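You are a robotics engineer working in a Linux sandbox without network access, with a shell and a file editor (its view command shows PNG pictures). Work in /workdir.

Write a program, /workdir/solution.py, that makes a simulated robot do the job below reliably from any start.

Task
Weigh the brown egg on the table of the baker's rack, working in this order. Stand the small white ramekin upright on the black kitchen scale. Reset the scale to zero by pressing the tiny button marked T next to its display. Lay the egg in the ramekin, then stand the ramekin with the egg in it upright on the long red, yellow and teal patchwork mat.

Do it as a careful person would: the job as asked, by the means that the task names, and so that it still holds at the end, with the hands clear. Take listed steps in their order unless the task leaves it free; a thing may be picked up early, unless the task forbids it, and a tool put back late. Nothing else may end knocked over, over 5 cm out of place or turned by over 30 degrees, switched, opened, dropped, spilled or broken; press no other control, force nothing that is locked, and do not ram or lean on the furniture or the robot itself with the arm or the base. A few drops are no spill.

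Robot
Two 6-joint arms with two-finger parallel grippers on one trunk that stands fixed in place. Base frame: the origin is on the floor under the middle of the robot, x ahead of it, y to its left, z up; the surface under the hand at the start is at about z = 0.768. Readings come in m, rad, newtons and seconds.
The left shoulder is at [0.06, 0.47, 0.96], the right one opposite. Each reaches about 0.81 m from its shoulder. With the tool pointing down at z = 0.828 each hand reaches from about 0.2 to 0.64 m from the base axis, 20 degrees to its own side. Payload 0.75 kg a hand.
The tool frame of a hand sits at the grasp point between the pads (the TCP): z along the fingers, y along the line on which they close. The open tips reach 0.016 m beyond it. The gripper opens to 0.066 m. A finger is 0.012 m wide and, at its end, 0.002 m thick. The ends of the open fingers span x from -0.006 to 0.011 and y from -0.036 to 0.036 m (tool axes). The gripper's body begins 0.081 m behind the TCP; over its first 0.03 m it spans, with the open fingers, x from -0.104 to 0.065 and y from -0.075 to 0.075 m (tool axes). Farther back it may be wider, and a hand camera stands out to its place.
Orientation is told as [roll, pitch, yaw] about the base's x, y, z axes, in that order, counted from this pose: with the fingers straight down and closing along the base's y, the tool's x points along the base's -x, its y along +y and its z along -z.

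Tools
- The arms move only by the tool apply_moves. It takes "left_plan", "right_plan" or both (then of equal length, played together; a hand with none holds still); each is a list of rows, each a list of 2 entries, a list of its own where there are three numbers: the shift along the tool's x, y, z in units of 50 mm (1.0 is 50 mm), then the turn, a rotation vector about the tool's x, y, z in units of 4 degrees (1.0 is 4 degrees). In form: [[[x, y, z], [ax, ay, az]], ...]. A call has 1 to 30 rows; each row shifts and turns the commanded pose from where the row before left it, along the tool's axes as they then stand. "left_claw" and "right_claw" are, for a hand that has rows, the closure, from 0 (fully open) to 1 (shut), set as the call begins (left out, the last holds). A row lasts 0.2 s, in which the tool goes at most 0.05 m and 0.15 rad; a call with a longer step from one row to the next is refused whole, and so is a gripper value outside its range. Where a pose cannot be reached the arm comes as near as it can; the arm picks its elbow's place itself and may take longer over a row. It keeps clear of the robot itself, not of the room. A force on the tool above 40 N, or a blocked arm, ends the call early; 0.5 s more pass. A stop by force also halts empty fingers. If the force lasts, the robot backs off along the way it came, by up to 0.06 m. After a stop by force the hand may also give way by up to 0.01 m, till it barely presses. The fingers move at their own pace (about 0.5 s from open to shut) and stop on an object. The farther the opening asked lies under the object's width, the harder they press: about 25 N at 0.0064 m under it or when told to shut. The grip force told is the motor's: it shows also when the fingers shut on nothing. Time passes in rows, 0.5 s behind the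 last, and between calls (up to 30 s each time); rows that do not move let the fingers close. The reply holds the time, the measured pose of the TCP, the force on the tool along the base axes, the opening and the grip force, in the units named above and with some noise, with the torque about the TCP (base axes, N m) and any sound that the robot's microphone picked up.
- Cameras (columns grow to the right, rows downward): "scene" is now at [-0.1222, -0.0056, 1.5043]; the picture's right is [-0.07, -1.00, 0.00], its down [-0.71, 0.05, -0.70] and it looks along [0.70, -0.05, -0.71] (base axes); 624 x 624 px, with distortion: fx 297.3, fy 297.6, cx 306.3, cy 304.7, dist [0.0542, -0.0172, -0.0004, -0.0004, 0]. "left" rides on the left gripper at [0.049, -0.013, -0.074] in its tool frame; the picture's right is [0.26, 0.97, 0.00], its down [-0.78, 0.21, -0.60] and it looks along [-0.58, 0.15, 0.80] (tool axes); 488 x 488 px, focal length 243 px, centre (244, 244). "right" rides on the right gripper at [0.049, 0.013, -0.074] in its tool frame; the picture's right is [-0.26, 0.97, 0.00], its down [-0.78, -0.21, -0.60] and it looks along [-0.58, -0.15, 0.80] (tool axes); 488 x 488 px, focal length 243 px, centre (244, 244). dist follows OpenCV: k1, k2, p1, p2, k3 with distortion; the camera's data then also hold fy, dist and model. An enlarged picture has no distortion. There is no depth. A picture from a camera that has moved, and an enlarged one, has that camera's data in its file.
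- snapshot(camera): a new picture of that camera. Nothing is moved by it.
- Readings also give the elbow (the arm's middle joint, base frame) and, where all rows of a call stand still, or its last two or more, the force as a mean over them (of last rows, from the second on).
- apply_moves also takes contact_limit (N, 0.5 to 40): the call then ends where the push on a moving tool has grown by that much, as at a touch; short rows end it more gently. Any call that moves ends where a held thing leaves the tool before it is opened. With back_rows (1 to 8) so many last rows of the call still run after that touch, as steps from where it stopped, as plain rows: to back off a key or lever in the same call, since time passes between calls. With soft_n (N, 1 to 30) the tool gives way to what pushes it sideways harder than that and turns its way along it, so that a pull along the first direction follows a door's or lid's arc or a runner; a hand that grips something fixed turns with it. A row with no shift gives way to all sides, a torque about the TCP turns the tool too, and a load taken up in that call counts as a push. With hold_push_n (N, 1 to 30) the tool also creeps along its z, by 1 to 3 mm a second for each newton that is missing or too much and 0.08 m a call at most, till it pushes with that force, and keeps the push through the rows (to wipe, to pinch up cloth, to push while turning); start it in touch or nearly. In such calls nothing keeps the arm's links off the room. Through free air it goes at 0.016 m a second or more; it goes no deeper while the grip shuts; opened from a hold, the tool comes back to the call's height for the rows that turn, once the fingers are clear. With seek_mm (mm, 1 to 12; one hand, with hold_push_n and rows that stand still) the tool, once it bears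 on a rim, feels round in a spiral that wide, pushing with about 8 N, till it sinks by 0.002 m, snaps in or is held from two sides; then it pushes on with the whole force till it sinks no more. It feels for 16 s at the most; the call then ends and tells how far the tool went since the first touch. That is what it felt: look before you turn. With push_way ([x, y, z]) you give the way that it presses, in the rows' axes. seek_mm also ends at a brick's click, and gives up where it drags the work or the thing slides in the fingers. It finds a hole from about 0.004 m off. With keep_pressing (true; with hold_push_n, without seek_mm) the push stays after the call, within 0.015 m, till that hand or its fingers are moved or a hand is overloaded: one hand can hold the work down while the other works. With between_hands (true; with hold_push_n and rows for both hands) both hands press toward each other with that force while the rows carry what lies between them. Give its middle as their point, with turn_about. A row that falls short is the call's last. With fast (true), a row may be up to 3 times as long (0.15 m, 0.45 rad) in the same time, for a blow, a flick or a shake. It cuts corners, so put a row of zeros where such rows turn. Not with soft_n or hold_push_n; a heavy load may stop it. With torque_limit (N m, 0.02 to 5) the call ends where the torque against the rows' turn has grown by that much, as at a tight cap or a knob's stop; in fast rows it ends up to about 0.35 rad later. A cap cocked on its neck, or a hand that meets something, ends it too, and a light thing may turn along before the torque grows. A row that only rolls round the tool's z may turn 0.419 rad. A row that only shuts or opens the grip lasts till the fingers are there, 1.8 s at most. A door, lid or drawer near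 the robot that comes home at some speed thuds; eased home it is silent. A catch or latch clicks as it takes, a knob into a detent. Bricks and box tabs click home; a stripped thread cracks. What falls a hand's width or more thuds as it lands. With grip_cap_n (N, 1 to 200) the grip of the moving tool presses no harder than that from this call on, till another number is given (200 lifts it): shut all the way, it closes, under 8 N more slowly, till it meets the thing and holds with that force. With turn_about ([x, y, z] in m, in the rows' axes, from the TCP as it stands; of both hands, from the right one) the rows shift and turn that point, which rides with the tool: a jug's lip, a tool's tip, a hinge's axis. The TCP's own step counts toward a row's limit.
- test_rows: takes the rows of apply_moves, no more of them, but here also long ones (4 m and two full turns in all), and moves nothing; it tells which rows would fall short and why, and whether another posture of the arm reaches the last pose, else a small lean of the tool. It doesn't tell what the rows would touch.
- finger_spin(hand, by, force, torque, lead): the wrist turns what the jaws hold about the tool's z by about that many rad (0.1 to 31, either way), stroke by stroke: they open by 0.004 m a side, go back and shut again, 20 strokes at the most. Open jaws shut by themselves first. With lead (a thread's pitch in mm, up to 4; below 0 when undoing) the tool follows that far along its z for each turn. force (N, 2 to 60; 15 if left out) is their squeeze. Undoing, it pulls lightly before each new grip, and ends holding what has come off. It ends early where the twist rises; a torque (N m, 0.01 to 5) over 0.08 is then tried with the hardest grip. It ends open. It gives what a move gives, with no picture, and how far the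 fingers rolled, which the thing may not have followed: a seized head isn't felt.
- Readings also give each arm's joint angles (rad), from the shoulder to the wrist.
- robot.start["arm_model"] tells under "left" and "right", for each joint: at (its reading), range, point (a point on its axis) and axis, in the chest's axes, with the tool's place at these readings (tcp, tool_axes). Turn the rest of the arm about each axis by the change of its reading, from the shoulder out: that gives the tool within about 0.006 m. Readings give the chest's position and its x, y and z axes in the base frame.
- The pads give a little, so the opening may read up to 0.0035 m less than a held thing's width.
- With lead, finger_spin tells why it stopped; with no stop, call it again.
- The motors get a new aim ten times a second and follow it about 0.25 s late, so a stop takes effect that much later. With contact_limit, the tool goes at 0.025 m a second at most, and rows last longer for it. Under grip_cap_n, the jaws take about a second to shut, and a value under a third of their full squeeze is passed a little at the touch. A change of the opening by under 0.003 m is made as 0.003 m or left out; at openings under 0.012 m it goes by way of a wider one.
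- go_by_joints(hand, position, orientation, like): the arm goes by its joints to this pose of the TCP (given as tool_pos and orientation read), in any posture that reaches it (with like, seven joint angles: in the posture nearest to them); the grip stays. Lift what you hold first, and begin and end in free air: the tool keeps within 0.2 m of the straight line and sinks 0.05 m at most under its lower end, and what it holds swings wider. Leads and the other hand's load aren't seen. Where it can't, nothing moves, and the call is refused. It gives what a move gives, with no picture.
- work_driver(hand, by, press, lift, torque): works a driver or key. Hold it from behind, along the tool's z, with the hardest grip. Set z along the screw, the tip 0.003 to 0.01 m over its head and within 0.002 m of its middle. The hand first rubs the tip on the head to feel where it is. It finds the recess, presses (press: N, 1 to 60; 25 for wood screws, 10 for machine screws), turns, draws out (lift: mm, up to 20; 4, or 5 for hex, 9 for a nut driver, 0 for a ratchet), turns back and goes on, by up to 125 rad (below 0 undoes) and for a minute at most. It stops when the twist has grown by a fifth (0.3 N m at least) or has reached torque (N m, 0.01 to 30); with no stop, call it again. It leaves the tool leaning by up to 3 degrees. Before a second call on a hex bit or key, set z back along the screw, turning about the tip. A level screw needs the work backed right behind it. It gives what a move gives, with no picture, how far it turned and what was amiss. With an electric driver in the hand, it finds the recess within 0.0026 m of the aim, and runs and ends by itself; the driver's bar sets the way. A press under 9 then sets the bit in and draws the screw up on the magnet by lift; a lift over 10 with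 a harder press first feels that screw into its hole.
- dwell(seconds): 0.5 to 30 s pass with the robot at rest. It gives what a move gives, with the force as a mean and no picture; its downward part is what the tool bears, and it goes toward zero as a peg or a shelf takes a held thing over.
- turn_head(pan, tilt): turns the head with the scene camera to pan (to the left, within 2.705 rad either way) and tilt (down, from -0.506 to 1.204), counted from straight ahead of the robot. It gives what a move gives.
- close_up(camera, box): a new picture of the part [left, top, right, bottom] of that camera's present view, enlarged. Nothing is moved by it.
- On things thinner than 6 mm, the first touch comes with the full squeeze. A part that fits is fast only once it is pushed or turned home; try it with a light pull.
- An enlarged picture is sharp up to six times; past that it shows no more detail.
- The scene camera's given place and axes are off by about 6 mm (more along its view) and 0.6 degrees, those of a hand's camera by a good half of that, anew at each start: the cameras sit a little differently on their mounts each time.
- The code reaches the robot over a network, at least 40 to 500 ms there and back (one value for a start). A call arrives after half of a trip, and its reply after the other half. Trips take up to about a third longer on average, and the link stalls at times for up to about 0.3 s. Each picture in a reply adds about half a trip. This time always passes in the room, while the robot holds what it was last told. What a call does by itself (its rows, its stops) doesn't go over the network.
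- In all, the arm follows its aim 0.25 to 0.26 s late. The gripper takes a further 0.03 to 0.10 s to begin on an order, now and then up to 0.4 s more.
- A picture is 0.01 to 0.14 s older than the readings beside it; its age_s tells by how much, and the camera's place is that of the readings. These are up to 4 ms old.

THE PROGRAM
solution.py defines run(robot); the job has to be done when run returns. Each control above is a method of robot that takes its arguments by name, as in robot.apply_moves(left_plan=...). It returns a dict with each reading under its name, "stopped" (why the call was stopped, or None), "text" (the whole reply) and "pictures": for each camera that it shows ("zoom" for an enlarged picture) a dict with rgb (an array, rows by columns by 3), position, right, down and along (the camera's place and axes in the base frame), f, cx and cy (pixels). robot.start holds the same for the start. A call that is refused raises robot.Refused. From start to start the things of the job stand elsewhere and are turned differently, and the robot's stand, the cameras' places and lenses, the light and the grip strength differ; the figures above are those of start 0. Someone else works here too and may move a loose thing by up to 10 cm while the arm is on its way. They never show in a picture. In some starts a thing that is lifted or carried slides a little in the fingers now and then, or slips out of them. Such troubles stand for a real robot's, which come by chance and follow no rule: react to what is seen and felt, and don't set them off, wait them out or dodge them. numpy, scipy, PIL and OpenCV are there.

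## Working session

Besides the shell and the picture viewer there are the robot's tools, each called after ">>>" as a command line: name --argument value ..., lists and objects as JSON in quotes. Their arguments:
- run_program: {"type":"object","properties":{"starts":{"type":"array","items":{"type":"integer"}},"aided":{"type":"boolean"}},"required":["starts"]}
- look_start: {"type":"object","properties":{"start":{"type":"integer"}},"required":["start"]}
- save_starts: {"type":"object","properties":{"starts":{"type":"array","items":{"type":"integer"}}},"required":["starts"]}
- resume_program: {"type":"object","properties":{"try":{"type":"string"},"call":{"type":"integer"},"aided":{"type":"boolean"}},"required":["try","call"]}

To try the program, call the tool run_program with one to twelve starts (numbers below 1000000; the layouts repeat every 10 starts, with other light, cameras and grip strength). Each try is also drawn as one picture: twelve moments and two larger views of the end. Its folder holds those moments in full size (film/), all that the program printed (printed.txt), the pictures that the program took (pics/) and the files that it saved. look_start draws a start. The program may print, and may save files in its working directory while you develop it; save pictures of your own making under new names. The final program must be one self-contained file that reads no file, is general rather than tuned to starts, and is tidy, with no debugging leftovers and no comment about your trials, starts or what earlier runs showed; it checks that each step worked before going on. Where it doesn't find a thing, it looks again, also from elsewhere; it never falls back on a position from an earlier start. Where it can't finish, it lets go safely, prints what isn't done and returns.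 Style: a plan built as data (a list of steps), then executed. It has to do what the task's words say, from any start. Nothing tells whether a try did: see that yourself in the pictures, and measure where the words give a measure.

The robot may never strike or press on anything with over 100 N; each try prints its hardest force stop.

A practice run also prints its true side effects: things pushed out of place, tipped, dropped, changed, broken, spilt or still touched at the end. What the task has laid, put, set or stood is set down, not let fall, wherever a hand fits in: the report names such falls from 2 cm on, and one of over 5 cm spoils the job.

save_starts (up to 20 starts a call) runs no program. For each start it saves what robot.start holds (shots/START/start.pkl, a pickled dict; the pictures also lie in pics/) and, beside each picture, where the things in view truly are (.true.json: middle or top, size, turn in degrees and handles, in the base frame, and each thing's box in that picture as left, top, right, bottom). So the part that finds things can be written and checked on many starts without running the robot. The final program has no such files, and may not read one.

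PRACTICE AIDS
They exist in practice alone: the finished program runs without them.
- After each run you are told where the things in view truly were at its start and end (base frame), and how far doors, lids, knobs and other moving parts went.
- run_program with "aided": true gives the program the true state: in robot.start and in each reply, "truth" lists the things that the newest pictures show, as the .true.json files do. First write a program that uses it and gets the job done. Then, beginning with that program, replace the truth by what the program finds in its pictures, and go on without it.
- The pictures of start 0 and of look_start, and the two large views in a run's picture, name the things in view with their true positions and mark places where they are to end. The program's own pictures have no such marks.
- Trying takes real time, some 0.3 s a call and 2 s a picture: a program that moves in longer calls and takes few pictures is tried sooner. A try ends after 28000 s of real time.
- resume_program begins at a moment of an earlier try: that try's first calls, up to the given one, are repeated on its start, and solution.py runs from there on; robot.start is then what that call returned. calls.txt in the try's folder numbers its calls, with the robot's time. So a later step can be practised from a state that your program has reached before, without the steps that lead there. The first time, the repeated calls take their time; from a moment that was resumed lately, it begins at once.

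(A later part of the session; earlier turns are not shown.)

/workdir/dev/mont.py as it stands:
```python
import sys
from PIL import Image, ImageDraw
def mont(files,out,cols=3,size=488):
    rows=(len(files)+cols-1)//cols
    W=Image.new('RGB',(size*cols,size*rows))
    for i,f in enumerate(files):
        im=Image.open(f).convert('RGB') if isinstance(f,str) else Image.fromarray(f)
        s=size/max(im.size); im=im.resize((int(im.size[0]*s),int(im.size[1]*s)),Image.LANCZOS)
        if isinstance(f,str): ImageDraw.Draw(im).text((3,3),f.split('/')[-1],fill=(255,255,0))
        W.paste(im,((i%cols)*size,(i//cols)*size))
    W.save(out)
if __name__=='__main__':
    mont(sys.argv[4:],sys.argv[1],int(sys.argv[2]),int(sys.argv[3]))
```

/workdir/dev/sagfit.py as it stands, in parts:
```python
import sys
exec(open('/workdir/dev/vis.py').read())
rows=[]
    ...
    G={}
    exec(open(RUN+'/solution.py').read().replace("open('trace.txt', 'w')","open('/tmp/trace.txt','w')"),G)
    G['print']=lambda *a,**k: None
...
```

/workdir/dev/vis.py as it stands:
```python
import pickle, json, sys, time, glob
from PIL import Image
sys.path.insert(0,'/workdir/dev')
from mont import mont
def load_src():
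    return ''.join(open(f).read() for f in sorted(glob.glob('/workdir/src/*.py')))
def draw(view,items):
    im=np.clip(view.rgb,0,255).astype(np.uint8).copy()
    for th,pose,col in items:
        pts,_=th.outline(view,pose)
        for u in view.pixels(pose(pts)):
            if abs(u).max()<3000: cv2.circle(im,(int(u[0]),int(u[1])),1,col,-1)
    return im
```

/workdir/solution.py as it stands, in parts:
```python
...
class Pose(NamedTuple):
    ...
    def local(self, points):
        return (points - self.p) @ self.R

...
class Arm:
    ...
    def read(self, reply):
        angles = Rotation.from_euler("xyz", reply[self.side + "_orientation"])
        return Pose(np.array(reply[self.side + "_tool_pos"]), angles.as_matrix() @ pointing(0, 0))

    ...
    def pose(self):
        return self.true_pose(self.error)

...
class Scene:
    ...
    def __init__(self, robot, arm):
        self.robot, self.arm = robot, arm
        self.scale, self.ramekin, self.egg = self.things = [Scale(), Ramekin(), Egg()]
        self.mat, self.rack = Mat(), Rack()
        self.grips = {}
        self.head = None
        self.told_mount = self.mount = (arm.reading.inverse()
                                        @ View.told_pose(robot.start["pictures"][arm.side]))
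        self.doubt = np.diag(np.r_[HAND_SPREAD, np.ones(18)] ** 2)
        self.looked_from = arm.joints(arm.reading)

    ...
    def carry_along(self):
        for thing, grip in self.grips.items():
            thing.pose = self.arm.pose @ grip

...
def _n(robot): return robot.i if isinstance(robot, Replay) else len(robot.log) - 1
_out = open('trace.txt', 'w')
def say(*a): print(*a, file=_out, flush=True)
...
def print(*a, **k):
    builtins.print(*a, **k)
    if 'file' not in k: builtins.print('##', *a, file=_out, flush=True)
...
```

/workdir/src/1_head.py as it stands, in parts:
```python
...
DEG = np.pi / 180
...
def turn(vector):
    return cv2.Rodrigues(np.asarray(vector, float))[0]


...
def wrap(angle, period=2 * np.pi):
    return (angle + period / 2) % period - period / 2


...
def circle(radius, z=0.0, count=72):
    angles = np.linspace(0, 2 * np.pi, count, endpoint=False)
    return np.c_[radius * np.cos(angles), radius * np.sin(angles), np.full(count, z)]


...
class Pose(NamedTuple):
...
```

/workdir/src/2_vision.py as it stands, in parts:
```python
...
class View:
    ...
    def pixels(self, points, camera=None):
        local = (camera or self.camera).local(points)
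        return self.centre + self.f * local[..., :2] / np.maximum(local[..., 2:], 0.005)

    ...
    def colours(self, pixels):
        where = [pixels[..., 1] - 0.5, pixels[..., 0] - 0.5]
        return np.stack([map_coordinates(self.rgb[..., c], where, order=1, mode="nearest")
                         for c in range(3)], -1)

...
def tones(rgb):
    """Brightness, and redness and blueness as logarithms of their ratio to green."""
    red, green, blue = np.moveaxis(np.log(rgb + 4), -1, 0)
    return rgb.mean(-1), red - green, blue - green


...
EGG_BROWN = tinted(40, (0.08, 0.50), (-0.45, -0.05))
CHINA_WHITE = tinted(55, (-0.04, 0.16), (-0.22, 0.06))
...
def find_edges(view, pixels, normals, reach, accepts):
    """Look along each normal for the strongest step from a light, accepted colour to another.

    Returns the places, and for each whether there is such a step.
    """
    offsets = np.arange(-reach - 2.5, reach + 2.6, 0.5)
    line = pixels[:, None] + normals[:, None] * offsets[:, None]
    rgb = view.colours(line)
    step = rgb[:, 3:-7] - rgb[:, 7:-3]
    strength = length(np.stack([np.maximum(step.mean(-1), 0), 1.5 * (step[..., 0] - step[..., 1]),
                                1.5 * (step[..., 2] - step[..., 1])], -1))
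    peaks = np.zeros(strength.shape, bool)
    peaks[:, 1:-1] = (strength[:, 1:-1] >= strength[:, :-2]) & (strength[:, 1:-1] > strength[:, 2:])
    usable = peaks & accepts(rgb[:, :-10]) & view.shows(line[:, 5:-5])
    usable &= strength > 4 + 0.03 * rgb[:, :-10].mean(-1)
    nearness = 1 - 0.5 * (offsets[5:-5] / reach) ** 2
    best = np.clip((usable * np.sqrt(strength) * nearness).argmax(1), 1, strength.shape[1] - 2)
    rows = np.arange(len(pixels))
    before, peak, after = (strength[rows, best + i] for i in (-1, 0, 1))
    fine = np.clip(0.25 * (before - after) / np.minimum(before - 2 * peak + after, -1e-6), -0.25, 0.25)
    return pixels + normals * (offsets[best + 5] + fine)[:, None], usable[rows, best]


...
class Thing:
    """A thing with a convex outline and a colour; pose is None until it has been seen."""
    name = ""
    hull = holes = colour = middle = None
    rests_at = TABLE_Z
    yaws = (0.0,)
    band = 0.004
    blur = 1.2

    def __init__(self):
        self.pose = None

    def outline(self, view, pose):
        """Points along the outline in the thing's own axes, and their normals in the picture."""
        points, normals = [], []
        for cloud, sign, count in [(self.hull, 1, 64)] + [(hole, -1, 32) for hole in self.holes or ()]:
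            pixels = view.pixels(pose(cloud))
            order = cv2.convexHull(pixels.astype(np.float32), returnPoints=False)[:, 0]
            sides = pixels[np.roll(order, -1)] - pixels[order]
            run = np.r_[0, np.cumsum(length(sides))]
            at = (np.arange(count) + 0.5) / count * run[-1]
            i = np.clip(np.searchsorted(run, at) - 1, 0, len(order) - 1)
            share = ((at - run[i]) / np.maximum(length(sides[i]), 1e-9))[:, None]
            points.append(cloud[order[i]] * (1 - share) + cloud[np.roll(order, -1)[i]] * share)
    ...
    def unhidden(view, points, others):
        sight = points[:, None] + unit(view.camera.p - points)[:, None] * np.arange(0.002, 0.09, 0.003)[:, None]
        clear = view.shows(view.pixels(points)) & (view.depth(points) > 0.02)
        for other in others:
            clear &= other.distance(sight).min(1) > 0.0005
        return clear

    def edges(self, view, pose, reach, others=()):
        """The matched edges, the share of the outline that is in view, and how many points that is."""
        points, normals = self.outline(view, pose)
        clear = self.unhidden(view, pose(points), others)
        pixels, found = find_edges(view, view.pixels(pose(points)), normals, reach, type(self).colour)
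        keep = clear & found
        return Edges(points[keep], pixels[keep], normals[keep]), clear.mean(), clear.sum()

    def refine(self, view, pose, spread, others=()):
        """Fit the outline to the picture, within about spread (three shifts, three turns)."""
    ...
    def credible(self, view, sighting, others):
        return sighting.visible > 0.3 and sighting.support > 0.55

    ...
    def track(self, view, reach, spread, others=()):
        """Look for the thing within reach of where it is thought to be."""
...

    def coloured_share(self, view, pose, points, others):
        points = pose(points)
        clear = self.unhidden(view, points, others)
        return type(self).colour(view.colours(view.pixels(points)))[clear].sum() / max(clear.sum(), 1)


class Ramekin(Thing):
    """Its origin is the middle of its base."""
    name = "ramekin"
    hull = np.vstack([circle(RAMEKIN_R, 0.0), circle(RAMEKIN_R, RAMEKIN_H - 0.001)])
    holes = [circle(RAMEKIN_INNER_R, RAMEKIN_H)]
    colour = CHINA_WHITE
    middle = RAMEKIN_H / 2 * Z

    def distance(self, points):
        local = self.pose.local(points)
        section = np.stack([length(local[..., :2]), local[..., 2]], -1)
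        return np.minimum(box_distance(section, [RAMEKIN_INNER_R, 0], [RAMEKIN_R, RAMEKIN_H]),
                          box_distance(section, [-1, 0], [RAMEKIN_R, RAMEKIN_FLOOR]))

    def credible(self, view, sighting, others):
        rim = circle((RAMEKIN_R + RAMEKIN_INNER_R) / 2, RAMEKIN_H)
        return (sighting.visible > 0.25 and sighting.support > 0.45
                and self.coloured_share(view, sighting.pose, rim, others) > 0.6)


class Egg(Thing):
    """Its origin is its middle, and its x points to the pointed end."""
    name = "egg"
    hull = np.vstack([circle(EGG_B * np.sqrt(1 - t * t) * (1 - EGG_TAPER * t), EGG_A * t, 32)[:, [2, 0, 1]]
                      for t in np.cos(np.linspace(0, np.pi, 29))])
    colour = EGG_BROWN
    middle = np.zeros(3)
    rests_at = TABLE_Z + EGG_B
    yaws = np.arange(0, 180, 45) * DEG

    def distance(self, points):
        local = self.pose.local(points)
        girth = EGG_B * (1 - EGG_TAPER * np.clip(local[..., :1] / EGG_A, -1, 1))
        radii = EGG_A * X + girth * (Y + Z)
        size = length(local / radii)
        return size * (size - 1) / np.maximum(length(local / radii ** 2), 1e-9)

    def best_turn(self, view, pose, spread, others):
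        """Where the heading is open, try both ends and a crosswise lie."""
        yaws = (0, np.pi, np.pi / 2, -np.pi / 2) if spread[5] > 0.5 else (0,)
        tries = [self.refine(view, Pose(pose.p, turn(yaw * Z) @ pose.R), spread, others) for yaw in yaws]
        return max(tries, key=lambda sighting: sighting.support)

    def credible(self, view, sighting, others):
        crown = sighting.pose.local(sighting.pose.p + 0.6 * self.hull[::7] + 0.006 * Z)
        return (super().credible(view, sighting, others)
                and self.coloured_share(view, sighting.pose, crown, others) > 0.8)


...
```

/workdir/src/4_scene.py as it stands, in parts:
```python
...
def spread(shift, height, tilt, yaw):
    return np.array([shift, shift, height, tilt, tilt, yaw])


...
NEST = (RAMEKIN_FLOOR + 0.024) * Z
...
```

View /workdir/m0.png

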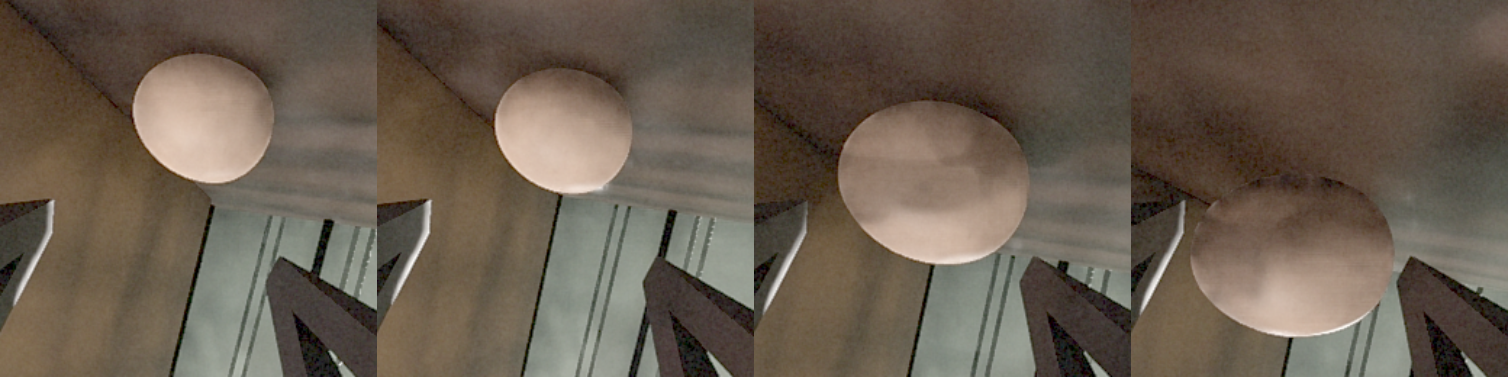

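```bash
cd /workdir && mkdir -p sets && cat > dev/mkset.py <<'EOF'
# dump every hand look of the runs: picture, camera belief, things before, grips, truth
import sys,os
exec(open('/workdir/dev/vis.py').read())
import numpy as np
for RUN in sys.argv[1:]:
    G={}; rec=[]
    exec(open(RUN+'/solution.py').read().replace("open('trace.txt', 'w')","open('/tmp/trace.txt','w')"),G)
    G['print']=lambda *a,**k: None
    Scene=G['Scene']; _hv=Scene.hand_view
    def hv(s):
        v=_hv(s); s.carry_along(); r=s.robot.log[s.robot.i][2]
        rec.append(dict(run=RUN[5:],i=s.robot.i,pic=r['pictures']['left'],free=np.packbits(v.free),camera=tuple(v.camera),tool=tuple(s.arm.pose),
            things={t.name:tuple(t.pose) for t in s.things if t.pose},held=[t.name for t in s.grips],truth={t['name']:t for t in r.get('truth',[])}))
        return v
    Scene.hand_view=hv
    try: G['run'](G['Replay'](RUN))
    except G['Replay'].End as e: print('ended',e)
    pickle.dump(rec,open('sets/'+RUN[5:]+'.pkl','wb')); print(RUN,len(rec))
EOF
(python3 dev/mkset.py runs/011_start0 & python3 dev/mkset.py runs/011_start6; wait)
python3 - <<'EOF'
def sub(path, old, new):
    s=open(path).read(); assert s.count(old)==1, (path, old, s.count(old)); open(path,'w').write(s.replace(old,new))
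import shutil; shutil.copytree('src','/tmp/src_old',dirs_exist_ok=True)
sub('src/2_vision.py','''    rgb = view.colours(line)
    step = rgb[:, 3:-7] - rgb[:, 7:-3]
''','''    rgb = view.colours(line)
    even = 20 * np.sqrt(rgb + 10)
    step = even[:, 3:-7] - even[:, 7:-3]
''')
sub('src/2_vision.py','''    usable &= strength > 4 + 0.03 * rgb[:, :-10].mean(-1)
''','''    usable &= strength > 7
''')
sub('src/2_vision.py','''    band = 0.004
    blur = 1.2

    def __init__(self):
        self.pose = None
''','''    band = 0.004
    blur = 1.2
    shade = 1

    def __init__(self):
        self.pose = None

    def lit_or_shaded(self, rgb):
        return type(self).colour(rgb) | type(self).colour(self.shade * rgb)
''')
sub('src/2_vision.py','normals, reach, type(self).colour)','normals, reach, self.lit_or_shaded)')
sub('src/2_vision.py','''    def coloured_share(self, view, pose, points, others):
        points = pose(points)
        clear = self.unhidden(view, points, others)
        return type(self).colour(view.colours(view.pixels(points)))[clear].sum() / max(clear.sum(), 1)
''','''    def has_colour(self, view, points, share, others):
        """Whether this share of the points in view has the thing's colour, and not all in shade."""
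        rgb = view.colours(view.pixels(points[self.unhidden(view, points, others)]))
        return (self.lit_or_shaded(rgb).sum() > share * len(rgb)
                and type(self).colour(rgb).sum() > share / 2 * len(rgb))
''')
sub('src/2_vision.py','''                and self.coloured_share(view, sighting.pose, rim, others) > 0.6)''','''                and self.has_colour(view, sighting.pose(rim), 0.6, others))''')
sub('src/2_vision.py','''        crown = sighting.pose.local(sighting.pose.p + 0.6 * self.hull[::7] + 0.006 * Z)
        return (super().credible(view, sighting, others)
                and self.coloured_share(view, sighting.pose, crown, others) > 0.8)
''','''        crown = sighting.pose.p + 0.6 * self.hull[::7] + 0.006 * Z
        return super().credible(view, sighting, others) and self.has_colour(view, crown, 0.8, others)
''')
sub('src/2_vision.py','''    colour = CHINA_WHITE
''','''    colour = CHINA_WHITE
    shade = 2
''')
sub('src/2_vision.py','''    colour = EGG_BROWN
''','''    colour = EGG_BROWN
    shade = 3
''')
EOF
cat > dev/settest.py <<'EOF'
import sys
exec(open('/workdir/dev/vis.py').read())
import numpy as np
def load(d):
    G={}; exec(''.join(open(f).read() for f in sorted(glob.glob(d+'/*.py'))),G); return G
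def setup(G,r):
    P=G['Pose']; v=G['View'](r['pic'],P(*r['camera'])); v.free=np.unpackbits(r['free'])[:v.free.size].reshape(v.free.shape)
    T={t.name:t for t in (G['Scale'](),G['Ramekin'](),G['Egg']())}
    for n,p in r['things'].items(): T[n].pose=P(*p)
    return v,T
TN={'egg':'hen egg','ramekin':'ramekin','scale':'kitchen scale'}
EOF
cat > t.py <<'EOF'
exec(open('dev/settest.py').read())
np.set_printoptions(suppress=True,precision=1,linewidth=200)
A,B=load('/tmp/src_old'),load('/workdir/src')
for f,sel in (('011_start6',lambda i:i<72),('011_start0',lambda i:i<60)):
  for r in pickle.load(open(f'sets/{f}.pkl','rb')):
    if not sel(r['i']): continue
    for name in ('egg','ramekin','scale'):
        out=[]
        for G in (A,B):
            v,T=setup(G,r); t=T[name]; oth=[T[n] for n in('ramekin','egg') if n!=name]
            s=t.track(v,.035,np.r_[.02,.02,.02,.05,.05,.3],oth)
            out.append('-' if not s else f"{s.support:.2f} d{(s.pose.p-t.pose.p)*1000} y{s.pose.yaw*57.3:.0f}")
        if out!=['-','-']: print(r['i'],name,' | '.join(out),r['truth'].get(TN[name],{}).get('yaw') if name=='egg' else '')
EOF
python3 t.py
```

```text
runs/011_start0 27
runs/011_start6 49
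10 ramekin 0.93 d[-1.7  4.8  1.7] y-10 | 0.91 d[-1.9  4.9  2.1] y-7 
12 ramekin 0.92 d[ 0.2  0.2 -0.2] y2 | 0.90 d[0.1 0.3 0.1] y2 
15 ramekin 0.87 d[ 0.1 -0.1  0. ] y-7 | 0.85 d[0.1 0.  0.1] y-8 
18 ramekin 0.94 d[-3.2  0.5  0.6] y-2 | 0.92 d[-3.3  0.5  0.8] y-2 
20 ramekin 0.86 d[0.3 0.2 0.2] y23 | 0.86 d[0.1 0.2 0.4] y23 
29 egg 0.81 d[ 29.5 -12.8 -17.5] y-112 | 0.93 d[-5.5 -0.2 -1.5] y-140 -153.0
29 ramekin 0.96 d[ 1.6 -0.1 -1. ] y23 | 0.94 d[ 1.  -0.2 -0.4] y24 
29 scale 1.00 d[-1.4 -0.7 -0.2] y-1 | 1.00 d[-1.6 -0.8  0.8] y-1 
31 egg 0.75 d[ 66.  -28.4 -20.6] y-103 | 0.76 d[ 32.  -16.1 -11.2] y-119 -153.0
31 scale 0.98 d[ 0.2  0.5 -0.4] y-0 | 0.98 d[0.  0.4 0.2] y-1 
44 egg 0.66 d[19.  -0.6 -5.2] y-109 | 0.96 d[-4.4  8.6  1.4] y-145 -153.0
48 egg 0.63 d[-8.5  1.8  1.3] y-99 | 0.88 d[-8.   1.7  1.3] y-103 -153.0
51 egg 0.62 d[23.1 -9.5 -6.5] y-109 | 0.86 d[-3.7  0.5 -1.3] y-88 -153.0
60 egg 0.66 d[-2.4  4.7  5.5] y-126 | 0.60 d[1.5 0.5 5. ] y-142 -153.0
66 egg 0.60 d[ 2.3 -0.8  0.6] y-145 | 0.86 d[ 1.7 -0.4  0.7] y-146 -153.0
70 egg - | 0.60 d[-1.1  1.4  0.5] y-147 -153.0
71 egg - | 0.63 d[-0.9  1.3  0.5] y-145 -153.0
10 egg 0.97 d[-16.8  -6.3   8. ] y-25 | 0.97 d[-17.8  -6.1   8.8] y-25 -16.0
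10 ramekin 0.93 d[-6.8 -3.6  2.2] y4 | 0.90 d[-7.  -3.4  2.7] y-4 
12 egg 0.87 d[ 25.5   4.5 -21.1] y176 | 0.95 d[-12.   -0.8   8.8] y153 -16.0
12 ramekin 0.92 d[ 0.1  0.  -0.4] y-10 | 0.89 d[-0.1  0.1 -0.1] y-10 
16 ramekin 0.87 d[-0.  -0.   0.1] y-19 | 0.86 d[-0.   0.   0.1] y-21 
19 ramekin 0.86 d[-0.9 -1.3  0.5] y-21 | 0.85 d[-1.  -1.2  0.7] y-19 
21 ramekin 0.87 d[-0.  -0.1  0.1] y9 | 0.86 d[-0.2 -0.1  0.2] y8 
30 egg 0.90 d[-11.4   2.2   6.6] y163 | 0.90 d[-13.6   3.5   8.4] y163 -16.0
30 scale 0.99 d[ 4.  -3.7  0.5] y-1 | 0.99 d[ 3.7 -3.8  1.5] y-1 
32 egg 0.85 d[-4.3  1.8  0.9] y168 | 0.88 d[-6.   2.7  1.9] y168 -16.0
32 scale 1.00 d[-0.  -0.3 -0.5] y0 | 1.00 d[-0.2 -0.4 -0. ] y0 
42 egg 0.87 d[-3.2  0.5  2.1] y-16 | 0.87 d[-3.8  0.6  2.6] y-16 -16.0
44 egg 0.80 d[ 1.8 -0.5 -1.9] y-16 | 0.80 d[ 1.5 -0.5 -1.7] y-16 -16.0
46 egg 0.82 d[ 0.4  0.3 -1.6] y-14 | 0.81 d[ 0.3  0.1 -1.6] y-15 -16.0
50 egg 0.87 d[-0.3 -0.3  0.9] y-15 | 0.87 d[-0.6 -0.3  1. ] y-15 -15.0
52 egg 0.80 d[-0.1  0.1  0. ] y-20 | 0.75 d[-0.1 -0.2  0.2] y-23 -20.0
52 ramekin 0.96 d[ 1.1 -5.5  2.1] y12 | 0.97 d[ 1.  -5.2  2.9] y11 
54 egg 0.87 d[ 0.1 -0.2 -0.2] y-22 | 0.87 d[ 0.  -0.2  0.1] y-22 -21.0
54 ramekin 0.96 d[-0.8 -0.1  0.4] y-9 | 0.93 d[-1.  -0.   0.9] y-7 
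57 egg 0.88 d[-0.   0.2 -0.3] y-20 | 0.89 d[-0.2  0.2  0.1] y-20 -21.0
57 ramekin 0.90 d[ 0.   0.9 -0.4] y-8 | 0.86 d[-0.2  0.9 -0. ] y-7 
```

```bash
cd /workdir && cat > t.py <<'EOF'
exec(open('dev/settest.py').read())
np.set_printoptions(suppress=True,precision=1,linewidth=200)
G=load('/workdir/src'); globals().update(G)
for r in pickle.load(open(f'sets/011_start0.pkl','rb')):
    if r['i']<60: continue
    v,T=setup(G,r); ram,egg=T['ramekin'],T['egg']
    egg.pose=Pose(ram.pose.p+NEST,egg.pose.R)
    s=ram.track(v,.02,np.r_[.02,.02,.02,.04,.04,1e-4],[egg])
    if not s: print(r['i'],'no ramekin'); continue
    ram.pose=s.pose; out=[]
    for yaw in np.arange(0,360,45):
        e=egg.refine(v,ram.pose@Pose(NEST,ram.pose.R.T@turn(yaw*DEG*Z)@turn(-.6*Y)),spread(.0015,.002,.25,.4),[ram])
        out.append((round(e.support,2),round(e.visible,2),round(wrap(e.pose.yaw,np.pi)/DEG),round(np.arcsin(e.pose.R[2,0]*np.sign(e.pose.R[0,0]))/DEG),(ram.pose.local(e.pose.p)*1000).round().tolist()))
    out.sort(reverse=True)
    crown=ram.pose(circle(.009,NEST[2]+.012,12)); rim=ram.pose(circle(.032,.035,36))
    red=[np.median(tones(v.colours(v.pixels(p)))[1]).round(2) for p in(crown,rim)]
    print(r['i'],r['truth']['hen egg']['yaw'],[float(x) for x in red],*[tuple(map(lambda x: x if isinstance(x,list) else float(x),o)) for o in out[:3]])
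EOF
python3 t.py
```

```text
65 -21.0 [0.2800000011920929, 0.07000000029802322] (0.97, 0.78, -13.0, -32.0, [0.0, 1.0, 31.0]) (0.94, 0.86, 63.0, 36.0, [-2.0, -0.0, 32.0]) (0.93, 0.92, 63.0, 35.0, [-2.0, -0.0, 32.0])
67 -21.0 [0.28999999165534973, 0.05999999865889549] (0.69, 0.88, -84.0, 33.0, [-2.0, 3.0, 33.0]) (0.69, 0.69, -11.0, -44.0, [-2.0, -2.0, 35.0]) (0.67, 0.67, -88.0, 10.0, [-3.0, 1.0, 34.0])
71 -21.0 [0.2800000011920929, 0.07000000029802322] (0.7, 0.31, -60.0, 41.0, [-1.0, 2.0, 36.0]) (0.69, 0.3, 63.0, -31.0, [-5.0, 2.0, 34.0]) (0.67, 0.25, -3.0, -40.0, [-2.0, -0.0, 31.0])
79 -21.0 [0.25, 0.05999999865889549] (0.85, 0.73, 86.0, -20.0, [-2.0, 1.0, 33.0]) (0.85, 0.73, 85.0, -20.0, [-2.0, 1.0, 33.0]) (0.77, 0.69, 81.0, -4.0, [-2.0, 2.0, 32.0])
83 -20.0 [0.33000001311302185, 0.07000000029802322] (0.86, 0.53, 65.0, -32.0, [-3.0, 1.0, 33.0]) (0.82, 0.55, 66.0, -34.0, [-3.0, 1.0, 33.0]) (0.82, 0.52, -14.0, -26.0, [-1.0, -1.0, 34.0])
88 -20.0 [0.27000001072883606, 0.07999999821186066] (0.76, 0.25, -85.0, 24.0, [-0.0, 1.0, 34.0]) (0.75, 0.3, 76.0, -45.0, [-2.0, 3.0, 34.0]) (0.73, 0.25, -17.0, -31.0, [-2.0, 0.0, 32.0])
96 -20.0 [0.25, 0.05000000074505806] (0.8, 0.73, 78.0, -26.0, [-2.0, 1.0, 33.0]) (0.76, 0.75, 78.0, -27.0, [-2.0, 1.0, 33.0]) (0.71, 0.75, -20.0, -44.0, [-2.0, 0.0, 33.0])
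102 -19.0 [0.30000001192092896, 0.07000000029802322] (0.81, 0.53, 74.0, -23.0, [-2.0, 1.0, 33.0]) (0.8, 0.56, 73.0, -24.0, [-2.0, 1.0, 33.0]) (0.8, 0.55, 73.0, -23.0, [-2.0, 1.0, 33.0])
105 -19.0 [0.25, 0.05999999865889549] (0.96, 0.81, 71.0, -40.0, [-2.0, 1.0, 32.0]) (0.95, 0.8, 70.0, -41.0, [-2.0, 1.0, 32.0]) (0.94, 0.81, 71.0, -40.0, [-2.0, 1.0, 32.0])
107 -19.0 [0.33000001311302185, 0.07000000029802322] (0.79, 0.78, 64.0, -36.0, [-4.0, 0.0, 35.0]) (0.79, 0.77, 63.0, -41.0, [-4.0, -0.0, 36.0]) (0.77, 0.78, -10.0, -39.0, [-3.0, -0.0, 36.0])
112 -23.0 [0.1899999976158142, 0.09000000357627869] (0.0, 0.0, 90.0, -34.0, [-0.0, 0.0, 32.0]) (0.0, 0.0, 45.0, 34.0, [-0.0, 0.0, 32.0]) (0.0, 0.0, 45.0, -34.0, [-0.0, 0.0, 32.0])
115 -24.0 [0.18000000715255737, 0.09000000357627869] (0.0, 0.0, 90.0, -34.0, [-0.0, 0.0, 32.0]) (0.0, 0.0, 45.0, 34.0, [-0.0, 0.0, 32.0]) (0.0, 0.0, 45.0, -34.0, [-0.0, 0.0, 32.0])
117 -85.0 [0.2199999988079071, 0.09000000357627869] (0.0, 0.0, 45.0, 34.0, [0.0, 0.0, 32.0]) (0.0, 0.0, 45.0, -34.0, [0.0, 0.0, 32.0]) (0.0, 0.0, 0.0, 34.0, [0.0, 0.0, 32.0])
```

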